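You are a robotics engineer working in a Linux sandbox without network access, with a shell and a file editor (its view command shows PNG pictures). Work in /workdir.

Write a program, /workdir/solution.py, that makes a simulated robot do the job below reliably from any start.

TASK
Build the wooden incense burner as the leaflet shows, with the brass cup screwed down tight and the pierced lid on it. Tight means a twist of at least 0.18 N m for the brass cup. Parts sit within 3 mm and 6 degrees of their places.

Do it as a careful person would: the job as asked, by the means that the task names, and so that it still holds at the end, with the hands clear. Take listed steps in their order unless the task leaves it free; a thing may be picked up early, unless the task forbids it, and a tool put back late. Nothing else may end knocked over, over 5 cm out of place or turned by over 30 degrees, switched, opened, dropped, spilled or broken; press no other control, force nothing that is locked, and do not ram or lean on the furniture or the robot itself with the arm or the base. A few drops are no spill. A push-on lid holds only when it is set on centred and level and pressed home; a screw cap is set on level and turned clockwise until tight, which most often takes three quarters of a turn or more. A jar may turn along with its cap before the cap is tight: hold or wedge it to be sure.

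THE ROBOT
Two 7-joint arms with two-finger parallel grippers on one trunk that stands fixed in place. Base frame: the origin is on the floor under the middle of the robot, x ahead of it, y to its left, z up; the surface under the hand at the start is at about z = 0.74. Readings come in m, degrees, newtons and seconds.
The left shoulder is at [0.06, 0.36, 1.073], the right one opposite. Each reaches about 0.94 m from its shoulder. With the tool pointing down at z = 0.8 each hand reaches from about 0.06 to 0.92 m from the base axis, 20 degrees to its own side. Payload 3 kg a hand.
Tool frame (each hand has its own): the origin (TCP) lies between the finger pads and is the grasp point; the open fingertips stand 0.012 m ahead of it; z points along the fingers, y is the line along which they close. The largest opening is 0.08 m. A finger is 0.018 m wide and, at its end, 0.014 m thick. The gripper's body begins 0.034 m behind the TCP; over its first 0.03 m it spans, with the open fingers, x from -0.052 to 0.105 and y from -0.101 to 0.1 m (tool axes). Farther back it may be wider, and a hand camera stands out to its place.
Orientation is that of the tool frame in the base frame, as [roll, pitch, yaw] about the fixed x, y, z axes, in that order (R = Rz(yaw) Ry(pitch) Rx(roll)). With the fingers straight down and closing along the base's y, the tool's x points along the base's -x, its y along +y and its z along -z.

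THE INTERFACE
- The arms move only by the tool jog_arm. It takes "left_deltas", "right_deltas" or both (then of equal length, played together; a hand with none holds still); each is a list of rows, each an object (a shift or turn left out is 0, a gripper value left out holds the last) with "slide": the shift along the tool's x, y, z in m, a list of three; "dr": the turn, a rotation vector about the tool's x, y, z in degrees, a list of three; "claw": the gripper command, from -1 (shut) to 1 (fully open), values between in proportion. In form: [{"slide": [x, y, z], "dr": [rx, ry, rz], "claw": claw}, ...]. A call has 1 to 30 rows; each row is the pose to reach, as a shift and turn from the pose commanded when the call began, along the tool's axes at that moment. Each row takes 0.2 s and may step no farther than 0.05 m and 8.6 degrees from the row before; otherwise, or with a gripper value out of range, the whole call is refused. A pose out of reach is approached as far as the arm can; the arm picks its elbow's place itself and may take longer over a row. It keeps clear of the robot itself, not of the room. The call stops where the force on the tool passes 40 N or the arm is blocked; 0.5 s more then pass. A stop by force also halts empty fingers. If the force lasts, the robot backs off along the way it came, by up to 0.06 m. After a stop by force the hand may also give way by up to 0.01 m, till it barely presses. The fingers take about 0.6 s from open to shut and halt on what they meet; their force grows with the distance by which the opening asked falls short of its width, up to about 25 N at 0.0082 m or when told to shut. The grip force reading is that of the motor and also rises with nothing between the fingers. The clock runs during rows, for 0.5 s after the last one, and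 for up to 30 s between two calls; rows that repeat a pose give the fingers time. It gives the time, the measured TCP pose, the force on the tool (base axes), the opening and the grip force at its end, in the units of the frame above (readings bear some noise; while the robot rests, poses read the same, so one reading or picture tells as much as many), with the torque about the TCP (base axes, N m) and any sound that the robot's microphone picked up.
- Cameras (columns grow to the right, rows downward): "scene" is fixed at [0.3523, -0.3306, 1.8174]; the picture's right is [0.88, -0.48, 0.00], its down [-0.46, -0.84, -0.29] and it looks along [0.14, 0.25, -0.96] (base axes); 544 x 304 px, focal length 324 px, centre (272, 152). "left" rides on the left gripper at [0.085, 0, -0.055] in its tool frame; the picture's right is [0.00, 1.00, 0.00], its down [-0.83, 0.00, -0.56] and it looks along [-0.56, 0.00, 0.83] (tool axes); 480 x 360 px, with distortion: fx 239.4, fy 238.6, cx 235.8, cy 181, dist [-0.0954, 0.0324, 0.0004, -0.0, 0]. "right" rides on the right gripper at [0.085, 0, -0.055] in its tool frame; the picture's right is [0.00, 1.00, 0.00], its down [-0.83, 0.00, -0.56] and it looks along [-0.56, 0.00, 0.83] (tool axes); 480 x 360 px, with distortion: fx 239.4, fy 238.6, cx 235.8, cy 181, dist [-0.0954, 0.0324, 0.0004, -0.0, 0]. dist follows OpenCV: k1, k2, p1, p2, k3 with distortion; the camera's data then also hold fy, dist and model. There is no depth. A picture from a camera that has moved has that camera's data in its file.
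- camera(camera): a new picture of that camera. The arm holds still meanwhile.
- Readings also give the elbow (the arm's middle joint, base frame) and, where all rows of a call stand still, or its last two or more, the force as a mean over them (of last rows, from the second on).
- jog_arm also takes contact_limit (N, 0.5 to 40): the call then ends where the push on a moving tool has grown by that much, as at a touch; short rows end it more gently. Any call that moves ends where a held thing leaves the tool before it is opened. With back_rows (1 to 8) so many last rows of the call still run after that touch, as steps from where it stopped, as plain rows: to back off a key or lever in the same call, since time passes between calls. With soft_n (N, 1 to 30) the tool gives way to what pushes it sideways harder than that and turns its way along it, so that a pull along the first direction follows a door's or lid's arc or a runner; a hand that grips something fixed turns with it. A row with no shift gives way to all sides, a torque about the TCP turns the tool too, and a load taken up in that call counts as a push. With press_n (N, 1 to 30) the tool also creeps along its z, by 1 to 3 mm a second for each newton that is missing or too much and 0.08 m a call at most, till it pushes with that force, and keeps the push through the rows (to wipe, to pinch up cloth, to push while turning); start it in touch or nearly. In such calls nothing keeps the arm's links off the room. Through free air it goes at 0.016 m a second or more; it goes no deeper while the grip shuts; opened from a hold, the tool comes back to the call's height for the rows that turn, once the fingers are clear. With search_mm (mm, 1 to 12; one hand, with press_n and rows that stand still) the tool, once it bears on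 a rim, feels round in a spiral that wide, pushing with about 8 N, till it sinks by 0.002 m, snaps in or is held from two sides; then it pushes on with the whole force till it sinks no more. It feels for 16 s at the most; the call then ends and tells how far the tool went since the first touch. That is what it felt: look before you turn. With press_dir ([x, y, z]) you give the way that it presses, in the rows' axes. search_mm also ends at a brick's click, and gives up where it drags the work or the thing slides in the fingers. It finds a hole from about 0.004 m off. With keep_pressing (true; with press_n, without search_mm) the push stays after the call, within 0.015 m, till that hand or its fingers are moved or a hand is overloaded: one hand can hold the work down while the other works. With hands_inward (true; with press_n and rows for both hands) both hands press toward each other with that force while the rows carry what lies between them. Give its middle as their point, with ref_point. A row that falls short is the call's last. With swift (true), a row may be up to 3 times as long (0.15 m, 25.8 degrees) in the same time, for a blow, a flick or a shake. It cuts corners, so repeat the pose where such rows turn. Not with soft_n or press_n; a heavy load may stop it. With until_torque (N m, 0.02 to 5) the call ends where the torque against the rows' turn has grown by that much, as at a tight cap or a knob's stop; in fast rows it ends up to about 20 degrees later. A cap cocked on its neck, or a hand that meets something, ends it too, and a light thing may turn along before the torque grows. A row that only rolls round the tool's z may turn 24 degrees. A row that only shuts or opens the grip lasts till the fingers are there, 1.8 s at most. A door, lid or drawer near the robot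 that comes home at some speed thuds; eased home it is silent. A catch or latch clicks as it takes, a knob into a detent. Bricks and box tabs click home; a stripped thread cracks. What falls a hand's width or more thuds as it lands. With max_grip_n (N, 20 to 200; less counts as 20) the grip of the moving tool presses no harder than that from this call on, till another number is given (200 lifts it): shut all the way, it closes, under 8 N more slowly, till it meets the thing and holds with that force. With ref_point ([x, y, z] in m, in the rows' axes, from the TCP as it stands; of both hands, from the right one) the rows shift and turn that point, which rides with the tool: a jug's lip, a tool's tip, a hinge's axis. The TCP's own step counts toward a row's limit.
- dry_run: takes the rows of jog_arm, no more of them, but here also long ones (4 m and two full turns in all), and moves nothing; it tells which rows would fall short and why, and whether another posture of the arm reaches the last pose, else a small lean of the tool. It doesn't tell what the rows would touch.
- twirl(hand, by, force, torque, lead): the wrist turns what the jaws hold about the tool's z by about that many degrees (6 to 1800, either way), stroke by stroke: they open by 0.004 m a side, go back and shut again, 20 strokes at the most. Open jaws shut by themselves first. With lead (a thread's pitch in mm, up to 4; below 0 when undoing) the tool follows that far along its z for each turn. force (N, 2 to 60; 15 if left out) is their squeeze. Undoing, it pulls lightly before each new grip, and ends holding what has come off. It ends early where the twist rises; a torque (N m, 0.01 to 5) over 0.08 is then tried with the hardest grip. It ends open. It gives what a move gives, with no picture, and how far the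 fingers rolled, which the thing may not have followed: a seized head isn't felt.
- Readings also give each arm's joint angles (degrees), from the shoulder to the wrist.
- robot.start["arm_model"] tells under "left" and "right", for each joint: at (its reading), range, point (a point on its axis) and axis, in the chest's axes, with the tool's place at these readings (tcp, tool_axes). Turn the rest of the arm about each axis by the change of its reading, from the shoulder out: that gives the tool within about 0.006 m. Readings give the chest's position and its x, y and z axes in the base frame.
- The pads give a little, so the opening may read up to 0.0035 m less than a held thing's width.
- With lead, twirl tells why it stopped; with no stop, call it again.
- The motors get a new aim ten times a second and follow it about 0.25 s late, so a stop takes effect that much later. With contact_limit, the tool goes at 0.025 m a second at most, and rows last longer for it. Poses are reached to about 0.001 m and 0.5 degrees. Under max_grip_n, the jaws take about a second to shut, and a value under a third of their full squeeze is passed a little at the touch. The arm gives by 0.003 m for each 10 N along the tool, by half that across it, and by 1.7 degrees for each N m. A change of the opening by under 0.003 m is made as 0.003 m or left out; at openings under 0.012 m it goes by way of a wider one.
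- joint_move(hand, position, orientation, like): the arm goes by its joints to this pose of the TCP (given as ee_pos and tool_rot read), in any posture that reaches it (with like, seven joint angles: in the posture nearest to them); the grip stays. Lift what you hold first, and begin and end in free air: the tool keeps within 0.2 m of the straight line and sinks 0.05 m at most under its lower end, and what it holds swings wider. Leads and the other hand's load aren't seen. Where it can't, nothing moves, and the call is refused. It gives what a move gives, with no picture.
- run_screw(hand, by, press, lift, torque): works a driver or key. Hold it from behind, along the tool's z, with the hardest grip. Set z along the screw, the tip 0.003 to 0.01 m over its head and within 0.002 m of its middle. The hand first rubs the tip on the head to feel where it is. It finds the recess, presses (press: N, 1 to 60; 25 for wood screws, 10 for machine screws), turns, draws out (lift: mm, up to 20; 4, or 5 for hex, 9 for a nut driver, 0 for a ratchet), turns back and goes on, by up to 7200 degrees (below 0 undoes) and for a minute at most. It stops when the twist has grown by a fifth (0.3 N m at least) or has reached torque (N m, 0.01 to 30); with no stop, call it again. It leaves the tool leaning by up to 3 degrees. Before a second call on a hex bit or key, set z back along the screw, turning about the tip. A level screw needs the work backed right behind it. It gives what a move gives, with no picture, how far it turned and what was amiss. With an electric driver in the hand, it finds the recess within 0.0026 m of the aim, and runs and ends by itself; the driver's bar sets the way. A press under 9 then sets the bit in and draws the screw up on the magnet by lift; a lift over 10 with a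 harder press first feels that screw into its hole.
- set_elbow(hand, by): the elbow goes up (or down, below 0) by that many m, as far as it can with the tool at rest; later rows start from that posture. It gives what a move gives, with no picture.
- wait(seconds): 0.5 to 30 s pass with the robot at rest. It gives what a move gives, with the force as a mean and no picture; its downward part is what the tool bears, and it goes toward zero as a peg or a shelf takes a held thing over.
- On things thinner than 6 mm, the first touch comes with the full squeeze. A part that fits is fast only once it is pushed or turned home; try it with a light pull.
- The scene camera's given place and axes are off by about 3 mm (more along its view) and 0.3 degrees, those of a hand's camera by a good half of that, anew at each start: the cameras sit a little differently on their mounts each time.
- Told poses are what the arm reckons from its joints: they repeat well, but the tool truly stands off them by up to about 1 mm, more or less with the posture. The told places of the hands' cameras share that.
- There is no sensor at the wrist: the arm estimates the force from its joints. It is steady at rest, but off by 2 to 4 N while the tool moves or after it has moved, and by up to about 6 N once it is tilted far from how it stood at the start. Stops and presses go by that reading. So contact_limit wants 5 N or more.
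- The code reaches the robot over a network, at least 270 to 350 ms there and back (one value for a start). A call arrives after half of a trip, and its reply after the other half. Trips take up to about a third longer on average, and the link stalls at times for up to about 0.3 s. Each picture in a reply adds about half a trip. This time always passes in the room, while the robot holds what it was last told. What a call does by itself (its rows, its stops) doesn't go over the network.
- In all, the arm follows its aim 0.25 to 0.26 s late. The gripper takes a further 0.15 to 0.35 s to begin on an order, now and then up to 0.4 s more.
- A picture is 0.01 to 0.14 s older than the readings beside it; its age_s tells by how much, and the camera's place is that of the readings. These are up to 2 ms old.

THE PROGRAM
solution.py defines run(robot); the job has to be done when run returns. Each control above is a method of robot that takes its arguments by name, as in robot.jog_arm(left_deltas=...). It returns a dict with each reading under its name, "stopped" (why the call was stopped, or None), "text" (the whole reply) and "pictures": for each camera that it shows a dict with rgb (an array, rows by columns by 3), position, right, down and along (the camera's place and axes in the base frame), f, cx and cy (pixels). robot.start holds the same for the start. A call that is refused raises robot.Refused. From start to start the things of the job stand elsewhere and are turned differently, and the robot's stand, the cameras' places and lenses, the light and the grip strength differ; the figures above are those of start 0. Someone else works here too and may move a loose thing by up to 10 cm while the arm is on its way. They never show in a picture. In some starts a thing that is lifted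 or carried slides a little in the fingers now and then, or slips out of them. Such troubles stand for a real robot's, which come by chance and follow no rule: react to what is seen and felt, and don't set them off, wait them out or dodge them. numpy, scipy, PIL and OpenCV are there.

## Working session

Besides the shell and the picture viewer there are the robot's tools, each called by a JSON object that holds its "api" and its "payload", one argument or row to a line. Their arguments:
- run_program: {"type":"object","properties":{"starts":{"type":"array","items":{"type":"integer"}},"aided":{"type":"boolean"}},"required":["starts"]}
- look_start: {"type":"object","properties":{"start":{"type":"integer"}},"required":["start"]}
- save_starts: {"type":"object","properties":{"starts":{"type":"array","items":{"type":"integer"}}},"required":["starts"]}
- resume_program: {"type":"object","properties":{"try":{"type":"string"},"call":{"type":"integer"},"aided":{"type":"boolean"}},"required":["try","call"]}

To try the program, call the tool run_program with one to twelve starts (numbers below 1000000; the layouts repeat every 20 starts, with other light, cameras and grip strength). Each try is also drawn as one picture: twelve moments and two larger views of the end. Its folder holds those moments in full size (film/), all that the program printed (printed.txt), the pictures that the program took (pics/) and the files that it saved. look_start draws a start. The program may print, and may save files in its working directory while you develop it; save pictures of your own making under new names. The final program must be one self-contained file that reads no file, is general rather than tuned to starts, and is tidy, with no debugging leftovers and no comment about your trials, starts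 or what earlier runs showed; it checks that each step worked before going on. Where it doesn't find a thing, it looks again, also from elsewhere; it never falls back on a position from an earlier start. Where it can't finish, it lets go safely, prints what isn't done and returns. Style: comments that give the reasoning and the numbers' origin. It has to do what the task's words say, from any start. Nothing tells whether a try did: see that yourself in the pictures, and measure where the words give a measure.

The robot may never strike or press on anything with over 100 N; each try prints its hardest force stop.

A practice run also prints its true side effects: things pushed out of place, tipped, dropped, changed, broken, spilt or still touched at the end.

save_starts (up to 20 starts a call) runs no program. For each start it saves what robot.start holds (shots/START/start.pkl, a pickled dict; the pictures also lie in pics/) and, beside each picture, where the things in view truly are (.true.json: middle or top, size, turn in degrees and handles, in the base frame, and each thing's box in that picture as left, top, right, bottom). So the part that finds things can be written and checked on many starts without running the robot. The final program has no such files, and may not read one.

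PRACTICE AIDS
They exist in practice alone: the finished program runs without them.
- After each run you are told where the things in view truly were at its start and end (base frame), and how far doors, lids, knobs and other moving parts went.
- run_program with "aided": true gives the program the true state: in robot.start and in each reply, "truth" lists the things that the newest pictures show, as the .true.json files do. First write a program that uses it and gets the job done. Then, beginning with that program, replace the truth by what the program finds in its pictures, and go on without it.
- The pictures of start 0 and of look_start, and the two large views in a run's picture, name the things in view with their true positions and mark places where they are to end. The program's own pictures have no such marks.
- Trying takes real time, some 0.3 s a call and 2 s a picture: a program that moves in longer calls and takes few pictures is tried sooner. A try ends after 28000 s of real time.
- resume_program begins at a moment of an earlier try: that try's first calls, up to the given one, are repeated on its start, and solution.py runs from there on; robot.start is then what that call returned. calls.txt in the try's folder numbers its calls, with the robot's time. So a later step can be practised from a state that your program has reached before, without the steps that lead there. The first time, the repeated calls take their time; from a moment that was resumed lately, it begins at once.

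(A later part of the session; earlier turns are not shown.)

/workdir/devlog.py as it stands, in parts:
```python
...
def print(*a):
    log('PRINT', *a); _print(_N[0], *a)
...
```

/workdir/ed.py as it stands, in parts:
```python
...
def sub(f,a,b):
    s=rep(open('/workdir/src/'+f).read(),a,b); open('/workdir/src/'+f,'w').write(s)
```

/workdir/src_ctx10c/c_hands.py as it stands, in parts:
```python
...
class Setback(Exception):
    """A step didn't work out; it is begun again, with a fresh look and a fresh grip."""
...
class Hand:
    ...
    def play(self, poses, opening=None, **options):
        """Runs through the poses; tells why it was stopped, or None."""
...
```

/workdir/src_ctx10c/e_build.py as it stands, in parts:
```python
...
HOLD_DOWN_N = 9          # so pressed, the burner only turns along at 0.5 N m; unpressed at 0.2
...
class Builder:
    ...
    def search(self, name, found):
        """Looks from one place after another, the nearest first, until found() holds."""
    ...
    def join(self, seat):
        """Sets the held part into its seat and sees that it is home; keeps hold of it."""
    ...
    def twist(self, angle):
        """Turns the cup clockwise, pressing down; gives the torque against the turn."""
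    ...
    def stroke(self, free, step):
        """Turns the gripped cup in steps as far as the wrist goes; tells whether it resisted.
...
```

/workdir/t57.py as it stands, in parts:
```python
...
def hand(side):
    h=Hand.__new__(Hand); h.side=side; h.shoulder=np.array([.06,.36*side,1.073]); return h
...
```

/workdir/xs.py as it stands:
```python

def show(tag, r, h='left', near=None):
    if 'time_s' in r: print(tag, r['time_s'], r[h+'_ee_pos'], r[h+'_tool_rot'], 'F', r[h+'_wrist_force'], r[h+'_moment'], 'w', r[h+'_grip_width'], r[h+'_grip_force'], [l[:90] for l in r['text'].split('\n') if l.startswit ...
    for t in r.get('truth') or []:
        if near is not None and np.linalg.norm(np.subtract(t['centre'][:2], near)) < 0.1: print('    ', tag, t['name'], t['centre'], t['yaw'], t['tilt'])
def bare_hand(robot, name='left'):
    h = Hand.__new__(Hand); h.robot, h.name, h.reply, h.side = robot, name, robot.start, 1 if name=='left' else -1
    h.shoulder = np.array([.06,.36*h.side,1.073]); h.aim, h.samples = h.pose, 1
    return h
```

```bash
cd /workdir && sed -n 1,22p src/e_build.py; sed -n 684,900p src/e_build.py; cat build.sh; ls src
```

```text
# ---------------------------------------------------------------- ways to grip

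# Height and width of the pillar's upper collar, of the cup's wall above the crown's rim and
# of the lid's knob.
HOLDS = {"pillar": (56 * MM, 17 * MM), "cup": (44 * MM, 53 * MM), "lid": (44 * MM, 15 * MM)}
# More holds on a part that lies: where along it and how far beside it (mm), how far askew to
# either side, the most that it is wide there (mm), and how unwelcome the less sure hold is.
LYING_HOLDS = {"pillar": [(56, 0, 0, 17, 40), (35, 0, 0, 16, 50), (60, 0, 0, 17, 55),
                          (56, 0, 35, 30, 60), (35, 0, 90, 70, 70), (35, 4, 90, 70, 85),
                          (35, 0, 80, 70, 85), (35, 7, 90, 70, 100)],
               "cup": [(44, 0, 0, 53, 40), (40, 0, 20, 66, 60)],
               "lid": [(44, 0, 0, 15, 40), (11, 0, 0, 55, 40), (14, 0, 30, 60, 60),
                       (20, 0, 60, 60, 140)]}
# Tilts from which a part that is let go on the table still falls back upright.
RIGHTS_ITSELF = {"pillar": (0,), "crown": (0,), "cup": (0, 15), "lid": (0, 20, 38)}

# A pose of the tool with the jaws' opening on the way there, how unwelcome it is, the width
# that the jaws should find or the seat that the part should get to, how far aside of it the
# hand comes down and goes up, and the points to which the closing jaws would swing the part.
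Option = namedtuple("Option", "tool opening penalty width seat aside sweep",
                    defaults=(0, 0, None, np.zeros(3), ()))

        with suppress(Setback):                      # it may show once the others are gone
            self.search("pillar", lambda: "pillar" in table.things
                        or len(table.racked) >= len(self.holes))
        self.counted = True

    # ------------------------------------------------------------ screwing

    def twist(self, angle):
        """Turns the cup clockwise, pressing down; gives the torque against the turn."""
        hand = self.hand
        steps = np.linspace(0, -angle, int(np.ceil(angle / 8)) + 1)[1:]
        poses = [Pose(hand.aim.p, turn(UP, step) @ hand.aim.R) for step in steps]
        stopped = hand.play(poses, press_n=HOLD_DOWN_N)
        if stopped:
            raise Setback(f"the cup couldn't be turned ({stopped})")
        return hand.reading("moment")[2]

    def stroke_start(self):
        """The grip on the mounted cup, with the wrist wound back for a stroke of 240 degrees."""
        centre = self.find("burner").pose.at_height(SCREWED_DOWN.p[2] + 46 * MM)
        return hand_pose(centre.p, self.hand_for(centre).middle_yaw(centre) + 122)

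    def look_at_cup(self):
        """Goes above the start of a stroke and measures the burner, following it if it moves."""
        for _ in range(4):
            tool = self.stroke_start()
            self.hand.travel(tool.raised(45 * MM), CUP_OPENING)
            view = self.hand.look()
            cup = Thing(SHAPES["cup"], self.table.things["burner"].pose @ SCREWED_DOWN)
            burner = self.table.refit(view, "burner", [cup])
            if not burner:
                self.table.update(view, "burner")
            elif length((burner.pose.p - tool.p)[:2]) < 8 * MM:
                return
        raise Moved("the burner isn't where it was")

    def grip_mounted_cup(self):
        tool = self.stroke_start()
        self.hand.travel(tool.raised(28 * MM), CUP_OPENING)
        self.hand.creep(tool)
        self.hand.grip(0)
        if abs(self.hand.width - HOLDS["cup"][1]) > 7 * MM:
            raise Setback("the fingers didn't close on the cup")

    def stroke(self, free, step):
        """Turns the gripped cup in steps as far as the wrist goes; tells whether it resisted.

        free collects the torque readings while it turns freely, which give their zero.
        """
        hand = self.hand
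        lowest = hand.pose.height - 4 * MM           # the fingers may slide down toward the crown
        while hand.wrist_turn(hand.pose) > -105 and hand.pose.height > lowest:
            torque = self.twist(step)
            log('tw', len(free), torque, hand.pose, hand.reading('wrist_force'))  #DEV
            # One reading is off by up to 0.25 N m, so the mean of eight has to bear it out.
            enough = TIGHT_NM + (np.median(free) if len(free) > 5 else 0.2)
            if torque < enough:
                free.append(torque)
                continue
            checks = [self.twist(2) for _ in range(8)]
            log('checks', round(enough, 2), checks)  #DEV
            if np.mean(checks) > enough:
                return True
        return False

    def tighten(self):
        """Turns until the cup is felt to resist and is seen to drag the burner round with it.

        If the burner stands too firmly for that, it has to resist in two strokes running.
        """
        free, resisted = [], 0
        self.look_at_cup()
        for _ in range(14):                          # twice the thread's four turns
            self.grip_mounted_cup()
            yaw = self.table.things["burner"].pose.yaw
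            # Small steps once it has resisted, so as not to drag the burner far round.
            resisted = resisted + 1 if self.stroke(free, 4 if resisted else 16) else 0
            self.hand.grip(CUP_OPENING)
            self.look_at_cup()
            dragged = wrap(yaw - self.table.last_seen["burner"].pose.yaw, 90)
            log('dragged', dragged, resisted)  #DEV
            if resisted and (abs(dragged) > 3 or resisted > 1):
                self.confirm("cup", SCREWED_DOWN)
                self.table.add_to_burner("cup", SCREWED_DOWN)
                return
        raise Setback("the cup doesn't get tight")

    # ------------------------------------------------------------ the leaflet's steps

    def next_hole(self):
        """The farthest, so that no pillar stands between the camera and the next.

        One that has failed twice waits, as a fallen pillar may lie across it.
        """
        def rank(hole):
            place = self.table.last_seen["burner"].pose @ hole
            failures = sum(length((tool.p - place.p)[:2]) < 10 * MM for tool in self.failed)
            return failures // 2 - self.hand.stretch(place)

        return min(self.holes, key=rank)

    def put_on(self, name):
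        """Fetches a part, joins it to the burner and lets go; gives its seat."""
        if not self.part:
            self.fetch(name)
        seat = SEATS.get(name) or self.next_hole()
        self.join(seat)
        self.let_go(min(self.release_opening(), CUP_OPENING))
        self.confirm(name, seat)
        return seat

    def add_pillar(self):
        seat = self.put_on("pillar")
        self.table.add_to_burner("pillar", seat)
        self.holes.remove(seat)
        self.counted = bool(self.holes)              # count them once more before the crown

    def add(self, name):
        # A part that got lost right over the burner may have dropped into its seat.
        missing = name in self.table.tumbled and not (self.part or self.loose(name))
        if not (missing and self.sits(name, SEATS[name], (20,))):
            self.put_on(name)
        if name != "cup":
            self.table.add_to_burner(name, SEATS[name])

    def todo(self):
        return ["pillar"] * len(self.holes) + self.later

    def advance(self):
        """Does the next step."""
        if not self.counted and "crown" in self.later:
            self.take_stock()
        self.table.sought = {"burner", "rack", *self.todo()}
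        if self.holes:
            self.add_pillar()
        elif self.later[0] == "screwing":
            self.tighten()
            self.later.pop(0)
        else:
            self.add(self.later[0])
            self.later.pop(0)

    def back_off(self, keep_hold):
        """After a setback: up and clear of everything, and what is held goes on the table."""
        hand = self.hand
        if self.part:
            hand.grip(0)
            if hand.width < 2 * MM:
                self.lose(self.part)
                self.part = None
        if self.part:
            self.lift(self.sidestep(hand.aim))
            if not keep_hold:
                self.counted = False                 # a crown that is lifted can draw a pillar out
                self.set_down()
        else:
            hand.grip(self.release_opening())
            hand.rise(self.carry_height() + 60 * MM)
            self.look()
            hand.unwind()

    def insist(self, step, *arguments):
        """Tries a step until it works, fifteen times at the most."""
        setback, self.failed = None, []
        for _ in range(15):
            try:
                if setback:
                    self.back_off(isinstance(setback, Moved))
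                step(*arguments)
                return True
            except (Setback, self.hand.robot.Refused) as reason:
                print(f"Setback: {reason}.")
                setback = reason
                self.failed += self.chosen
        return False

    def survey(self):
        self.search("whole kit", lambda: set(SEARCHES) - {"pillar"} <= set(self.table.things))

    def build(self):
        """Gives the steps that are not done."""
        going = self.insist(self.survey) or "burner" in self.table.last_seen
        for _ in range(16):                          # eight steps, and pillars that are knocked out
            if going and self.todo():
                going = self.insist(self.advance)
        if not going:
            self.insist(self.back_off, False)
        self.insist(self.hand.park)
        return self.todo()


def run(robot):
    todo = Builder(robot).build()
    print(f"Not done: {', '.join(todo)}." if todo else "The incense burner is built.")
#!/bin/bash
# build.sh [final]  : dev build has log.txt + pkl pictures; final strips #DEV lines
cd /workdir
if [ "$1" = final ]; then cat src/*.py | grep -v '#DEV$' > solution.py; else cat src/*.py devlog.py $1 > solution.py; fi
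python -m py_compile solution.py && wc -l solution.py
a_shapes.py
b_vision.py
c_hands.py
d_table.py
e_build.py
```

```bash
cd /workdir && ls runs/095_start615 | head; wc -l runs/095_start615/calls.txt; sed -n 215,315p runs/095_start615/calls.txt | cut -c1-230
```

```text
calls.txt
film
film.png
pics
printed.txt
solution.py
337 runs/095_start615/calls.txt
215 332.7 s jog_arm
216 334.0 s jog_arm
217 335.3 s jog_arm
218 336.6 s jog_arm
219 337.8 s jog_arm
220 339.7 s jog_arm
221 342.0 s jog_arm
222 346.8 s jog_arm
223 349.9 s jog_arm
224 350.2 s camera
225 351.5 s jog_arm
226 353.6 s jog_arm
227 355.5 s jog_arm
228 356.8 s jog_arm
229 358.0 s jog_arm
230 359.3 s jog_arm
231 360.6 s jog_arm
232 361.8 s jog_arm
233 363.1 s jog_arm
234 364.3 s jog_arm
235 365.6 s jog_arm
236 366.9 s jog_arm
237 368.1 s jog_arm
238 369.4 s jog_arm
239 370.6 s jog_arm
240 371.9 s jog_arm
241 373.1 s jog_arm
242 374.4 s jog_arm
243 376.1 s jog_arm
244 378.4 s jog_arm
245 383.2 s jog_arm
246 386.3 s jog_arm
247 386.6 s camera
248 388.1 s jog_arm
249 390.1 s jog_arm
250 392.1 s jog_arm
251 393.3 s jog_arm
252 394.6 s jog_arm
253 395.9 s jog_arm
254 397.1 s jog_arm
255 398.4 s jog_arm
256 399.6 s jog_arm
257 400.9 s jog_arm
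258 402.2 s jog_arm
259 403.4 s jog_arm
260 404.7 s jog_arm
261 405.9 s jog_arm
262 407.2 s jog_arm
263 408.4 s jog_arm
264 409.7 s jog_arm
265 411.1 s jog_arm
266 412.9 s jog_arm
267 415.1 s jog_arm
268 420.0 s jog_arm
269 423.2 s jog_arm
270 423.6 s camera
271 424.9 s jog_arm
272 426.9 s jog_arm
273 428.9 s jog_arm
274 430.1 s jog_arm
275 431.4 s jog_arm
276 432.7 s jog_arm
277 433.9 s jog_arm
278 435.2 s jog_arm
279 436.5 s jog_arm
280 437.8 s jog_arm
281 439.0 s jog_arm
282 440.3 s jog_arm
283 441.5 s jog_arm
284 442.8 s jog_arm
285 444.1 s jog_arm
286 445.3 s jog_arm
287 446.6 s jog_arm
288 447.9 s jog_arm
289 449.5 s jog_arm
290 451.8 s jog_arm
291 456.7 s jog_arm
292 459.7 s jog_arm
293 460.1 s camera
294 461.4 s jog_arm
295 463.4 s jog_arm
296 465.4 s jog_arm
297 466.6 s jog_arm
298 467.9 s jog_arm
299 469.1 s jog_arm
300 470.2 s jog_arm
301 471.2 s jog_arm
302 472.3 s jog_arm
303 473.4 s jog_arm
304 474.4 s jog_arm
305 475.5 s jog_arm
306 476.6 s jog_arm
307 477.6 s jog_arm
308 479.5 s jog_arm
309 481.8 s jog_arm
310 484.4 s jog_arm
311 484.8 s camera
312 485.4 s camera
313 486.1 s dry_run
314 486.5 s dry_run
315 488.4 s jog_arm
```

```bash
cd /workdir && cat > t60.py <<'E'
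import glob,re,numpy as np
tot=[]
for f in sorted(glob.glob('runs/0[5-9]*_start*/log.txt')):
    L=open(f).read().splitlines()
    d=[l for l in L if 'dragged' in l]
    if not d: continue
    vals=[]
    for l in d:
        m=re.search(r'dragged\s+(\S+)\s+(\S+)',l)
        vals.append((float(m.group(1)),int(float(m.group(2)))))
    ntw=sum(' tw ' in l for l in L)
    nck=sum('checks' in l for l in L)
    s=sum(v for v,_ in vals)
    tot.append(s)
    print(f.split('/')[1],round(s,1),ntw,nck,[(round(v),r) for v,r in vals])
tot=np.array(tot);print(len(tot),np.percentile(tot,[0,25,50,75,90,100]),(tot>28).sum())
E
python t60.py | tail -90; grep -n "TIGHT_NM\|HOLD_DOWN_N" -B3 src/[a-d]*.py | head -30
```

```text
051_start200 18.9 92 2 [(0, 0), (0, 0), (0, 0), (0, 0), (0, 0), (0, 0), (2, 1), (17, 2)]
051_start201 3.0 90 2 [(0, 0), (0, 0), (0, 0), (0, 0), (0, 0), (3, 1)]
051_start202 4.4 91 1 [(0, 0), (0, 0), (0, 0), (0, 0), (0, 0), (0, 0), (5, 1)]
051_start203 8.5 92 2 [(0, 0), (0, 0), (0, 0), (0, 0), (0, 0), (0, 0), (3, 1), (5, 2)]
051_start204 18.6 92 2 [(0, 0), (0, 0), (0, 0), (0, 0), (0, 0), (0, 0), (2, 1), (17, 2)]
051_start205 10.1 92 1 [(0, 0), (0, 0), (0, 0), (0, 0), (0, 0), (0, 0), (10, 1)]
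051_start206 13.4 92 1 [(0, 0), (0, 0), (1, 0), (0, 0), (0, 0), (0, 0), (12, 1)]
051_start207 13.2 92 2 [(0, 0), (0, 0), (0, 0), (0, 0), (0, 0), (0, 0), (3, 1), (11, 2)]
051_start208 4.4 91 1 [(0, 0), (0, 0), (0, 0), (0, 0), (0, 0), (0, 0), (4, 1)]
051_start209 7.0 92 1 [(0, 0), (0, 0), (0, 0), (0, 0), (0, 0), (0, 0), (7, 1)]
054_start205 12.3 92 2 [(0, 0), (0, 0), (0, 0), (0, 0), (0, 0), (0, 0), (2, 1), (10, 2)]
054_start207 11.1 92 2 [(0, 0), (0, 0), (0, 0), (0, 0), (0, 0), (0, 0), (2, 1), (9, 2)]
054_start210 14.5 92 2 [(0, 0), (0, 0), (0, 0), (0, 0), (0, 0), (0, 0), (2, 1), (12, 2)]
054_start211 18.9 92 2 [(0, 0), (0, 0), (0, 0), (0, 0), (0, 0), (0, 0), (1, 1), (18, 2)]
054_start212 6.2 91 1 [(0, 0), (0, 0), (0, 0), (0, 0), (0, 0), (1, 0), (5, 1)]
054_start213 5.9 91 1 [(0, 0), (0, 0), (0, 0), (0, 0), (0, 0), (0, 0), (6, 1)]
054_start214 8.0 91 1 [(0, 0), (0, 0), (0, 0), (0, 0), (0, 0), (0, 0), (8, 1)]
054_start215 20.1 92 2 [(0, 0), (0, 0), (0, 0), (0, 0), (0, 0), (0, 0), (3, 1), (17, 2)]
054_start216 11.7 91 3 [(0, 0), (0, 0), (0, 0), (0, 0), (0, 0), (0, 0), (3, 1), (9, 2)]
054_start217 18.8 92 2 [(0, 0), (0, 0), (0, 0), (0, 0), (0, 0), (0, 0), (3, 1), (16, 2)]
054_start218 14.2 91 2 [(0, 0), (0, 0), (0, 0), (0, 0), (0, 0), (0, 0), (14, 1)]
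054_start219 17.7 90 4 [(0, 0), (0, 0), (0, 0), (0, 0), (0, 0), (0, 0), (1, 1), (16, 2)]
060_start15 3.0 91 1 [(0, 0), (0, 0), (0, 0), (0, 0), (0, 0), (0, 0), (3, 1)]
060_start312 19.2 92 2 [(0, 0), (0, 0), (0, 0), (0, 0), (0, 0), (0, 0), (2, 1), (17, 2)]
060_start7 3.7 91 1 [(0, 0), (0, 0), (-1, 0), (0, 0), (0, 0), (0, 0), (3, 1)]
060_start8 5.2 91 1 [(0, 0), (0, 0), (0, 0), (0, 0), (0, 0), (0, 0), (5, 1)]
066_start16 21.8 92 2 [(0, 0), (0, 0), (1, 0), (0, 0), (0, 0), (1, 0), (2, 1), (18, 2)]
071_start400 9.5 92 2 [(0, 0), (0, 0), (0, 0), (0, 0), (0, 0), (0, 0), (1, 1), (8, 2)]
071_start401 14.6 92 1 [(0, 0), (0, 0), (0, 0), (0, 0), (0, 0), (0, 0), (14, 1)]
071_start402 13.1 92 2 [(0, 0), (0, 0), (0, 0), (0, 0), (0, 0), (0, 0), (3, 1), (10, 2)]
071_start403 18.8 92 2 [(0, 0), (0, 0), (0, 0), (0, 0), (0, 0), (0, 0), (2, 1), (17, 2)]
071_start404 8.3 92 2 [(0, 0), (0, 0), (1, 0), (0, 0), (0, 0), (0, 0), (1, 1), (7, 2)]
071_start405 8.3 93 2 [(0, 0), (0, 0), (0, 0), (0, 0), (1, 0), (0, 0), (2, 1), (6, 2)]
071_start406 19.3 92 1 [(0, 0), (1, 0), (0, 0), (0, 0), (0, 0), (0, 0), (18, 1)]
071_start411 12.2 92 1 [(0, 0), (0, 0), (0, 0), (0, 0), (0, 0), (0, 0), (12, 1)]
071_start412 11.7 92 3 [(0, 0), (0, 0), (0, 0), (0, 0), (0, 0), (0, 0), (1, 1), (10, 2)]
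071_start413 19.0 92 2 [(0, 0), (0, 0), (1, 0), (0, 0), (0, 0), (0, 0), (3, 1), (16, 2)]
071_start414 15.8 91 3 [(0, 0), (0, 0), (0, 0), (0, 0), (0, 0), (0, 0), (2, 1), (14, 2)]
071_start419 4.3 91 1 [(0, 0), (0, 0), (0, 0), (0, 0), (0, 0), (0, 0), (4, 1)]
078_start9 19.9 92 2 [(1, 0), (0, 0), (3, 0), (1, 0), (0, 0), (1, 0), (2, 1), (13, 2)]
080_start408 4.9 91 1 [(0, 0), (0, 0), (0, 0), (0, 0), (0, 0), (0, 0), (5, 1)]
080_start409 18.5 92 2 [(0, 0), (0, 0), (0, 0), (0, 0), (0, 0), (0, 0), (2, 1), (16, 2)]
080_start410 14.9 92 2 [(0, 0), (0, 0), (0, 0), (0, 0), (0, 0), (0, 0), (0, 1), (14, 2)]
080_start415 4.8 91 1 [(0, 0), (0, 0), (0, 0), (0, 0), (0, 0), (0, 0), (4, 1)]
080_start416 5.2 90 2 [(0, 0), (0, 0), (0, 0), (0, 0), (0, 0), (0, 0), (4, 1)]
085_start19 17.9 92 2 [(1, 0), (0, 0), (1, 0), (0, 0), (0, 0), (1, 0), (1, 1), (14, 2)]
090_start519 15.2 92 2 [(0, 0), (0, 0), (0, 0), (0, 0), (0, 0), (0, 0), (2, 1), (13, 2)]
092_start519 11.3 92 1 [(0, 0), (0, 0), (0, 0), (0, 0), (0, 0), (0, 0), (11, 1)]
093_start19 6.1 91 1 [(0, 0), (0, 0), (0, 0), (0, 0), (0, 0), (0, 0), (5, 1)]
49 [ 2.95217912  6.17768329 12.23529025 17.86237897 19.06532157 21.82272192] 0
```

```bash
cd /workdir && cat > t61.py <<'E'
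import glob,re,numpy as np
for f in sorted(glob.glob('runs/0[5-9]*_start*/log.txt')):
    L=open(f).read().splitlines()
    if not any('dragged' in l for l in L): continue
    out=[]
    for l in L:
        m=re.search(r' tw (\d+) (\S+)',l)
        if m and int(m.group(1))>=86: out.append('%.2f'%float(m.group(2)))
        m=re.search(r'checks (\S+) (.*)',l)
        if m:
            v=[float(x) for x in re.findall(r'-?\d+\.\d+',m.group(2))]
            out.append('[thr %s mean %.2f]'%(m.group(1),np.mean(v)))
        m=re.search(r'dragged (\S+)',l)
        if m and out: out.append('|d%.0f|'%float(m.group(1)))
    print(f.split('/')[1][:12],' '.join(out))
E
python t61.py; grep -n "TIGHT_NM =\|HOLD_DOWN_N =" -B3 src/*.py; grep "checks" runs/071_start40[0-6]/log.txt | cut -c1-200
```

```text
051_start200 0.26 0.19 0.21 0.22 |d-0| 0.54 [thr 0.42 mean 0.84] |d2| 0.92 [thr 0.42 mean 0.69] |d17|
051_start201 [thr 0.24 mean 0.08] |d-0| |d0| -0.03 0.07 0.28 [thr 0.25 mean 0.52] |d3|
051_start202 0.08 0.23 0.05 0.14 |d0| 0.51 [thr 0.33 mean 0.57] |d5|
051_start203 0.11 0.01 0.03 -0.01 |d-0| 0.27 [thr 0.27 mean 0.43] |d3| 0.52 [thr 0.27 mean 0.38] |d5|
051_start204 -0.02 -0.07 0.06 -0.11 |d-0| 0.28 [thr 0.16 mean 0.42] |d2| 0.22 [thr 0.16 mean 0.44] |d17|
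051_start205 0.16 -0.07 0.08 0.08 |d0| 0.15 0.54 [thr 0.28 mean 0.55] |d10|
051_start206 -0.09 -0.16 -0.03 -0.07 |d0| 0.13 0.36 [thr 0.15 mean 0.44] |d12|
051_start207 0.04 0.06 -0.01 0.07 |d0| 0.45 [thr 0.3 mean 0.59] |d3| 0.59 [thr 0.3 mean 0.65] |d11|
051_start208 0.06 0.12 0.11 -0.02 |d0| 0.39 [thr 0.24 mean 0.55] |d4|
051_start209 -0.06 -0.07 -0.04 -0.01 |d-0| -0.02 0.47 [thr 0.13 mean 0.40] |d7|
054_start205 0.15 0.02 0.11 0.03 |d0| 0.36 [thr 0.25 mean 0.49] |d2| 0.42 [thr 0.25 mean 0.50] |d10|
054_start207 0.06 0.08 0.03 0.11 |d-0| 0.53 [thr 0.31 mean 0.62] |d2| 0.44 [thr 0.31 mean 0.49] |d9|
054_start210 -0.13 0.02 -0.08 -0.18 |d0| 0.35 [thr 0.2 mean 0.48] |d2| 0.31 [thr 0.2 mean 0.37] |d12|
054_start211 0.21 0.15 0.16 0.21 |d0| 0.55 [thr 0.4 mean 0.60] |d1| 0.65 [thr 0.4 mean 0.53] |d18|
054_start212 0.03 -0.01 -0.03 0.01 |d1| 0.31 [thr 0.23 mean 0.50] |d5|
054_start213 0.15 0.09 0.12 0.27 |d-0| 0.56 [thr 0.32 mean 0.67] |d6|
054_start214 0.06 -0.05 0.20 0.10 |d0| 0.31 [thr 0.29 mean 0.48] |d8|
054_start215 0.12 -0.02 -0.12 -0.17 |d-0| 0.45 [thr 0.21 mean 0.46] |d3| 0.46 [thr 0.21 mean 0.47] |d17|
054_start216 [thr 0.42 mean 0.31] |d0| |d-0| |d-0| 0.07 0.21 |d0| 0.46 [thr 0.42 mean 0.73] |d3| 0.74 [thr 0.42 mean 0.59] |d9|
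054_start217 0.16 0.03 0.07 0.17 |d-0| 0.42 [thr 0.31 mean 0.57] |d3| 0.49 [thr 0.31 mean 0.61] |d16|
054_start218 [thr 0.4 mean 0.21] |d0| 0.23 0.14 |d0| 0.32 0.90 [thr 0.42 mean 0.78] |d14|
054_start219 [thr 0.19 mean -0.06] |d0| [thr 0.16 mean -0.11] |d0| |d0| |d0| 0.23 [thr 0.16 mean 0.37] |d1| 0.34 [thr 0.16 mean 0.45] |d16|
060_start15 0.21 0.09 0.17 0.01 |d-0| 0.59 [thr 0.45 mean 0.64] |d3|
060_start312 -0.03 0.07 0.10 0.23 |d0| 0.54 [thr 0.31 mean 0.57] |d2| 0.44 [thr 0.31 mean 0.60] |d17|
060_start7 -0.05 -0.09 -0.02 0.17 |d0| 0.31 [thr 0.18 mean 0.43] |d3|
060_start8 0.32 0.15 0.22 0.07 |d0| 0.55 [thr 0.33 mean 0.59] |d5|
066_start16 0.11 0.04 0.03 0.06 |d1| 0.41 [thr 0.32 mean 0.63] |d2| 0.66 [thr 0.32 mean 0.74] |d18|
071_start400 0.24 0.04 0.19 0.11 |d0| 0.47 [thr 0.36 mean 0.59] |d1| 0.61 [thr 0.36 mean 0.50] |d8|
071_start401 0.06 -0.12 -0.04 0.00 |d-0| 0.15 0.51 [thr 0.18 mean 0.42] |d14|
071_start402 -0.28 -0.08 -0.06 -0.15 |d0| 0.32 [thr 0.12 mean 0.40] |d3| 0.30 [thr 0.12 mean 0.26] |d10|
071_start403 0.22 0.22 0.19 0.04 |d-0| 0.61 [thr 0.33 mean 0.73] |d2| 0.52 [thr 0.33 mean 0.56] |d17|
071_start404 -0.06 -0.04 0.09 -0.06 |d-0| 0.25 [thr 0.22 mean 0.46] |d1| 0.51 [thr 0.22 mean 0.44] |d7|
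071_start405 0.14 0.15 0.11 0.18 |d0| 0.58 [thr 0.34 mean 0.59] |d2| 0.30 0.56 [thr 0.34 mean 0.64] |d6|
071_start406 0.14 0.13 0.14 0.08 |d0| 0.34 0.71 [thr 0.35 mean 0.61] |d18|
071_start411 -0.03 0.03 0.02 -0.05 |d0| 0.21 0.56 [thr 0.26 mean 0.70] |d12|
071_start412 [thr 0.36 mean 0.16] |d-0| |d-0| 0.26 0.19 |d-0| 0.53 [thr 0.38 mean 0.62] |d1| 0.21 0.40 [thr 0.38 mean 0.69] |d10|
071_start413 0.03 -0.10 -0.08 0.00 |d-0| 0.30 [thr 0.22 mean 0.51] |d3| 0.56 [thr 0.22 mean 0.58] |d16|
071_start414 [thr 0.39 mean 0.19] |d0| 0.22 0.14 |d0| 0.58 [thr 0.39 mean 0.55] |d2| 0.50 [thr 0.39 mean 0.72] |d14|
071_start419 0.05 0.04 0.09 -0.06 |d0| 0.47 [thr 0.33 mean 0.58] |d4|
078_start9 -0.03 -0.10 -0.15 0.02 |d1| 0.26 [thr 0.22 mean 0.41] |d2| 0.41 [thr 0.22 mean 0.47] |d13|
080_start408 0.02 -0.15 -0.04 -0.03 |d0| 0.29 [thr 0.25 mean 0.47] |d5|
080_start409 0.06 0.07 0.02 0.02 |d0| 0.29 [thr 0.23 mean 0.41] |d2| 0.51 [thr 0.23 mean 0.61] |d16|
080_start410 -0.02 0.11 0.03 0.06 |d-0| 0.30 [thr 0.26 mean 0.50] |d0| 0.35 [thr 0.26 mean 0.56] |d14|
080_start415 0.17 0.34 0.35 0.30 |d0| 0.67 [thr 0.46 mean 0.72] |d4|
080_start416 [thr 0.22 mean 0.05] |d0| |d0| -0.08 0.05 |d0| 0.32 [thr 0.23 mean 0.48] |d4|
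085_start19 -0.01 -0.04 0.04 0.07 |d1| 0.38 [thr 0.26 mean 0.50] |d1| 0.57 [thr 0.26 mean 0.57] |d14|
090_start519 -0.07 -0.08 0.03 0.00 |d0| 0.47 [thr 0.23 mean 0.54] |d2| 0.49 [thr 0.23 mean 0.58] |d13|
092_start519 0.18 0.09 0.00 0.19 |d-0| 0.17 0.51 [thr 0.26 mean 0.58] |d11|
093_start19 -0.02 0.09 0.03 0.04 |d0| 0.26 [thr 0.25 mean 0.48] |d5|
src/e_build.py-109-FIRST_TOUCH = {"pillar": 10 * MM, "crown": 25 * MM, "cup": 6 * MM, "lid": 7.5 * MM}
src/e_build.py-110-LOW = 80 * MM            # a part carried so high clears the loose ones, and can't fall far
src/e_build.py-111-CUP_OPENING = 63 * MM    # any wider, and a finger beside the mounted cup meets the crown
src/e_build.py:112:HOLD_DOWN_N = 9          # so pressed, the burner only turns along at 0.5 N m; unpressed at 0.2
src/e_build.py:113:TIGHT_NM = 0.22          # the 0.18 N m asked for, and some to spare
runs/071_start400/log.txt:311 checks 0.36 [0.51, 0.63, 0.54, 0.66, 0.55, 0.62, 0.64, 0.59]
runs/071_start400/log.txt:329 checks 0.36 [0.71, 0.65, 0.66, 0.46, 0.44, 0.39, 0.4, 0.31]
runs/071_start401/log.txt:379 checks 0.18 [0.55, 0.49, 0.39, 0.46, 0.25, 0.45, 0.43, 0.33]
runs/071_start402/log.txt:357 checks 0.12 [0.34, 0.27, 0.32, 0.41, 0.42, 0.51, 0.5, 0.4]
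runs/071_start402/log.txt:373 checks 0.12 [0.18, 0.39, 0.32, 0.21, 0.26, 0.15, 0.38, 0.2]
runs/071_start403/log.txt:310 checks 0.33 [0.64, 0.69, 0.69, 0.76, 0.8, 0.85, 0.75, 0.67]
runs/071_start403/log.txt:326 checks 0.33 [0.72, 0.64, 0.59, 0.64, 0.38, 0.37, 0.54, 0.62]
runs/071_start404/log.txt:313 checks 0.22 [0.28, 0.35, 0.45, 0.46, 0.53, 0.55, 0.57, 0.46]
runs/071_start404/log.txt:329 checks 0.22 [0.56, 0.52, 0.39, 0.42, 0.33, 0.4, 0.37, 0.55]
runs/071_start405/log.txt:327 checks 0.34 [0.53, 0.53, 0.56, 0.54, 0.51, 0.69, 0.64, 0.71]
runs/071_start405/log.txt:344 checks 0.34 [0.81, 0.63, 0.58, 0.62, 0.51, 0.6, 0.71, 0.65]
runs/071_start406/log.txt:311 checks 0.35 [0.67, 0.64, 0.67, 0.79, 0.61, 0.59, 0.54, 0.36]
```

```bash
cd /workdir && cat xb.sh; cat xr.py; cat devlog.py; cat ed.py
```

```text
#!/bin/bash
cd /workdir; echo "$1" > /tmp/p.py; ./build.sh "xs.py xr.py /tmp/p.py" >/dev/null

def resumed(robot, later, xy, yaw, tumbled):
    robot.jog_arm(left_deltas=[{'claw': 1}], right_deltas=[{'claw': 1}])
    robot.start = dict(robot.wait(seconds=0.5)); robot.start['pictures'] = {h: robot.camera(camera=h)['pictures'][h] for h in ('left', 'right')}
    robot.start['left_joint angles'] = [14.7, -4.1, 5.1, 134.8, 0.5, 49.2, 19.4]; robot.start['right_joint angles'] = [4.9, -23.1, 4.5, 148.0, 2.3, 55.0, 8.0]
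    robot.start['arm_model'] = {'left': {'point': [[.06, .36, 0]]}, 'right': {'point': [[.06, -.36, 0]]}}
    b = Builder(_Spy(robot)); sh = sum(map(SHAPES['pillar'].placed, PILLAR_SEATS), SHAPES['foot'])
    if 'crown' not in later: sh = sh + SHAPES['crown'].placed(SEATS['crown'])
    if 'screwing' not in later: sh = sh + SHAPES['cup'].placed(SCREWED_DOWN)
    b.table.shapes['burner'] = sh; b.table.things['burner'] = b.table.last_seen['burner'] = Thing(sh, Pose([*xy, TABLE_Z], turn(UP, yaw)), 0.8)
    b.holes, b.later, b.table.tumbled = [], later, set(tumbled); b.table.sought = {'burner', 'rack', *later}
    for h in b.hands: b.table.update(h.view_of(robot.start['pictures'][h.name]))
    b.survey = lambda: None
    return b
def only(name, *idx):
    global lying_grasps
    full, orig, picks = LYING_HOLDS[name], lying_grasps, [0]
    pick = Builder.pick
    def p(s, n):
        r = pick(s, n); picks[0] += 1; return r
    def g(n, pose):
        LYING_HOLDS[name] = full if picks[0] else [full[i] for i in idx]
        return orig(n, pose)[0 if picks[0] else 1:]
    lying_grasps = g; Builder.pick = p
def auto(robot):
    p = robot.start['left_ee_pos'], robot.start['right_ee_pos']; t = robot.start['time_s']
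    A, B = ['crown', 'cup', 'screwing', 'lid'], ['cup', 'screwing', 'lid']
    cases = {361.4: (A, (.531, .078), 76.3, ['crown']), 236.5: (A, (.406, .0935), -1.9, ['crown']), 277.5: (B, (.629, .0715), 21.3, ['cup']), 285.6: (B, (.4605, .0715), 7.6, ['cup'])}
    b = resumed(robot, *cases[min(cases, key=lambda k: abs(k - t))])
    print(b.insist(b.advance), b.todo()); b.hand.park()
def pillars(robot, xy, yaw, filled, hand=0):
    b = resumed(robot, ['crown', 'cup', 'screwing', 'lid'], xy, yaw, ['pillar'])
    b.holes = [s for k, s in enumerate(PILLAR_SEATS) if k not in filled]; b.counted = False; b.hand = b.hands[hand]
    b.table.model_burner(sum((SHAPES['pillar'].placed(PILLAR_SEATS[k]) for k in filled), SHAPES['foot']))
    return b
def auto2(robot):
    t = robot.start['time_s']
    A, B = ['crown', 'cup', 'screwing', 'lid'], ['cup', 'screwing', 'lid']
    cases = {199.1: (A, (.643, -.190), -245, ['crown']), 1074: (['lid'], (.514,.094), 74, ['lid']), 319.8: (B, (.383,-.059), 75, ['cup'])}
    c = cases[min(cases, key=lambda k: abs(k - t))]
    b = resumed(robot, *c); b.counted = False
    b.table.things.pop(c[3][0], None)
    print(b.build())


# DEV ONLY
import pickle as _pk
_N = [0, 0]; _T = [None]
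def _f(x):
    if isinstance(x, Thing): return _f(x.pose) + f's{x.score:.2f}'
    if isinstance(x, Pose): return '(%.1f %.1f %.1f y%.1f t%.1f)' % (*(x.p / MM), x.yaw, min(x.tilt, 180 - x.tilt) if x.tilt > 150 else x.tilt)
    return str(x)
def log(*a):
    open('log.txt', 'a').write(f'{_N[0]} ' + ' '.join(_f(x) for x in a) + '\n')
class _Spy:
    def __init__(s, r): s._r = r; s.start = r.start; s.Refused = r.Refused; s.truth = None
    def __getattr__(s, n):
        def f(**k):
            _N[0] += 1
            o = getattr(s._r, n)(**k); s.truth = _T[0] = o.get('truth')
            ex = [l[:150] for l in o['text'].split('\n') if l.startswith(('heard', 'stopped')) and 'changed by as much' not in l or 'fall short' in l]
            if n == 'joint_move': log('UNWIND', o[k['hand'] + '_joint angles'])
            if ex: log('  >>', n, *ex)
            return o
        return f
_view_of = Hand.view_of
def _vo(s, pic):
    v = _view_of(s, pic)
    _pk.dump({'pic': pic, 'cam': s.name, 'truth': s.robot.truth, 'me': np.median(s.mount_errors, axis=0), 'last': {k: x for k, x in s.reply.items() if k != 'pictures'}}, open(f'{_N[0]:03d}{s.name[0]}.pkl', 'wb'))
    return v
Hand.view_of = _vo
_update = Table.update
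def _up(s, view, wanted=None, held=()):
    old = dict(s.things); _update(s, view, wanted, held)
    log('table', wanted, *[f'{n}{_f(t)}' if t is not old.get(n) else n for n, t in s.things.items()], 'racked', [round(float(p.score), 2) for p in s.racked])
    odd = [(t['name'].split()[-1], t['centre'], t['yaw'], t['tilt']) for t in _T[0] or [] if t['name'].split()[-1] in s.tumbled and t['name'].split()[-1] in s.sought and t['centre'][2] not in (.791, .821)]
    if odd: log('truth', *odd)
Table.update = _up
_run = run
_print = print
def print(*a):
    log('PRINT', *a); _print(_N[0], *a)
def run(robot):
    _run(_Spy(robot))
def rep(s,a,b):
    assert s.count(a)==1,(s.count(a),a)
    return s.replace(a,b)
def between(s,a,b,new):
    i=s.index(a); j=s.index(b,i); return s[:i]+new+s[j:]
def sub(f,a,b):
    s=rep(open('/workdir/src/'+f).read(),a,b); open('/workdir/src/'+f,'w').write(s)
```

```bash
cd /workdir && sed -n 104,136p src/e_build.py && PYTHONPATH=. python - <<'E'
from ed import *
f='e_build.py'
sub(f,'''TIGHT_NM = 0.22          # the 0.18 N m asked for, and some to spare
''','''TIGHT_NM = 0.22          # the 0.18 N m asked for, and some to spare
THREAD = 4 * 360         # degrees: the cup goes down 4 mm on a thread of 1 mm pitch
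''')
sub(f,'''        stopped = hand.play(poses, press_n=HOLD_DOWN_N)
        if stopped:
            raise Setback(f"the cup couldn't be turned ({stopped})")
''','''        stopped = hand.play(poses, press_n=HOLD_DOWN_N)
        if stopped:
            raise Setback(f"the cup couldn't be turned ({stopped})")
        self.screwed += angle
''')
sub(f,'''    def stroke(self, free, step):''','''    def stroke(self, free, resisted):''')
sub(f,'''            torque = self.twist(step)
''','''            # Small steps at the thread's end, so as not to drag the burner far round.
            torque = self.twist(4 if resisted or self.screwed > THREAD else 16)
''')
sub(f,'''            # Small steps once it has resisted, so as not to drag the burner far round.
            resisted = resisted + 1 if self.stroke(free, 4 if resisted else 16) else 0
''','''            resisted = resisted + 1 if self.stroke(free, resisted) else 0
''')
E
```

```text
# ---------------------------------------------------------------- building

# How far above its seat a part first meets the burner: the pillar's peg, the rod through the
# crown's floor, the rod in the cup's base, the lid's lip.
FIRST_TOUCH = {"pillar": 10 * MM, "crown": 25 * MM, "cup": 6 * MM, "lid": 7.5 * MM}
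LOW = 80 * MM            # a part carried so high clears the loose ones, and can't fall far
CUP_OPENING = 63 * MM    # any wider, and a finger beside the mounted cup meets the crown
HOLD_DOWN_N = 9          # so pressed, the burner only turns along at 0.5 N m; unpressed at 0.2
TIGHT_NM = 0.22          # the 0.18 N m asked for, and some to spare
ALL_ROUND = -40, 20, 80  # turns of the wrist, within its range, that show a spot from three sides
# Hand positions from which the cameras, tipped 15 degrees downward, cover the table.
LOOKOUTS = [(0.45, -0.33), (0.47, -0.08), (0.47, 0.18), (0.62, -0.45), (0.62, -0.2),
            (0.6, 0.05), (0.62, 0.38), (0.38, 0.35), (0.38, -0.2)]


class Builder:
    """Takes the leaflet's steps one by one, and keeps track of what is built and what is held."""

    def __init__(self, robot):
        self.hands = [Hand(robot, "left"), Hand(robot, "right")]
        self.hand = self.hands[1]    # one hand works at a time
        self.table = Table()
        self.holes = list(PILLAR_SEATS)
        self.later = ["crown", "cup", "screwing", "lid"]     # the leaflet's steps after the pillars
        self.counted = True          # whether it is certain which holes are empty
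        self.part = None             # name of the part in the fingers
        self.grip = None             # its pose in the tool's frame
        self.taken = None            # the tool's pose when it was gripped
        self.misses = 0              # how often it has failed to go home
        self.chosen, self.failed = [], []    # the tool pose last chosen; those that led nowhere

    def use(self, hand):
```

```bash
cd /workdir && PYTHONPATH=. python - <<'E'
from ed import *
sub('e_build.py','''        self.misses = 0              # how often it has failed to go home
''','''        self.misses = 0              # how often it has failed to go home
        self.screwed = 0             # degrees by which the cup has been turned on the rod
''')
E
./build.sh final && diff solution.py solution_final_v4.py; awk 'length>100' solution.py | wc -l; cp solution.py solution_final_v5.py; cp -r src src_ctx11; md5sum solution.py
```

```text
2102 solution.py
1352d1351
< THREAD = 4 * 360         # degrees: the cup goes down 4 mm on a thread of 1 mm pitch
1373d1371
<         self.screwed = 0             # degrees by which the cup has been turned on the rod
1926d1923
<         self.screwed += angle
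1956c1953
<     def stroke(self, free, resisted):
---
>     def stroke(self, free, step):
1964,1965c1961
<             # Small steps at the thread's end, so as not to drag the burner far round.
<             torque = self.twist(4 if resisted or self.screwed > THREAD else 16)
---
>             torque = self.twist(step)
1986c1982,1983
<             resisted = resisted + 1 if self.stroke(free, resisted) else 0
---
>             # Small steps once it has resisted, so as not to drag the burner far round.
>             resisted = resisted + 1 if self.stroke(free, 4 if resisted else 16) else 0
0
3fa5832ebf7e21840306cf3d3d9fbec7  solution.py
```

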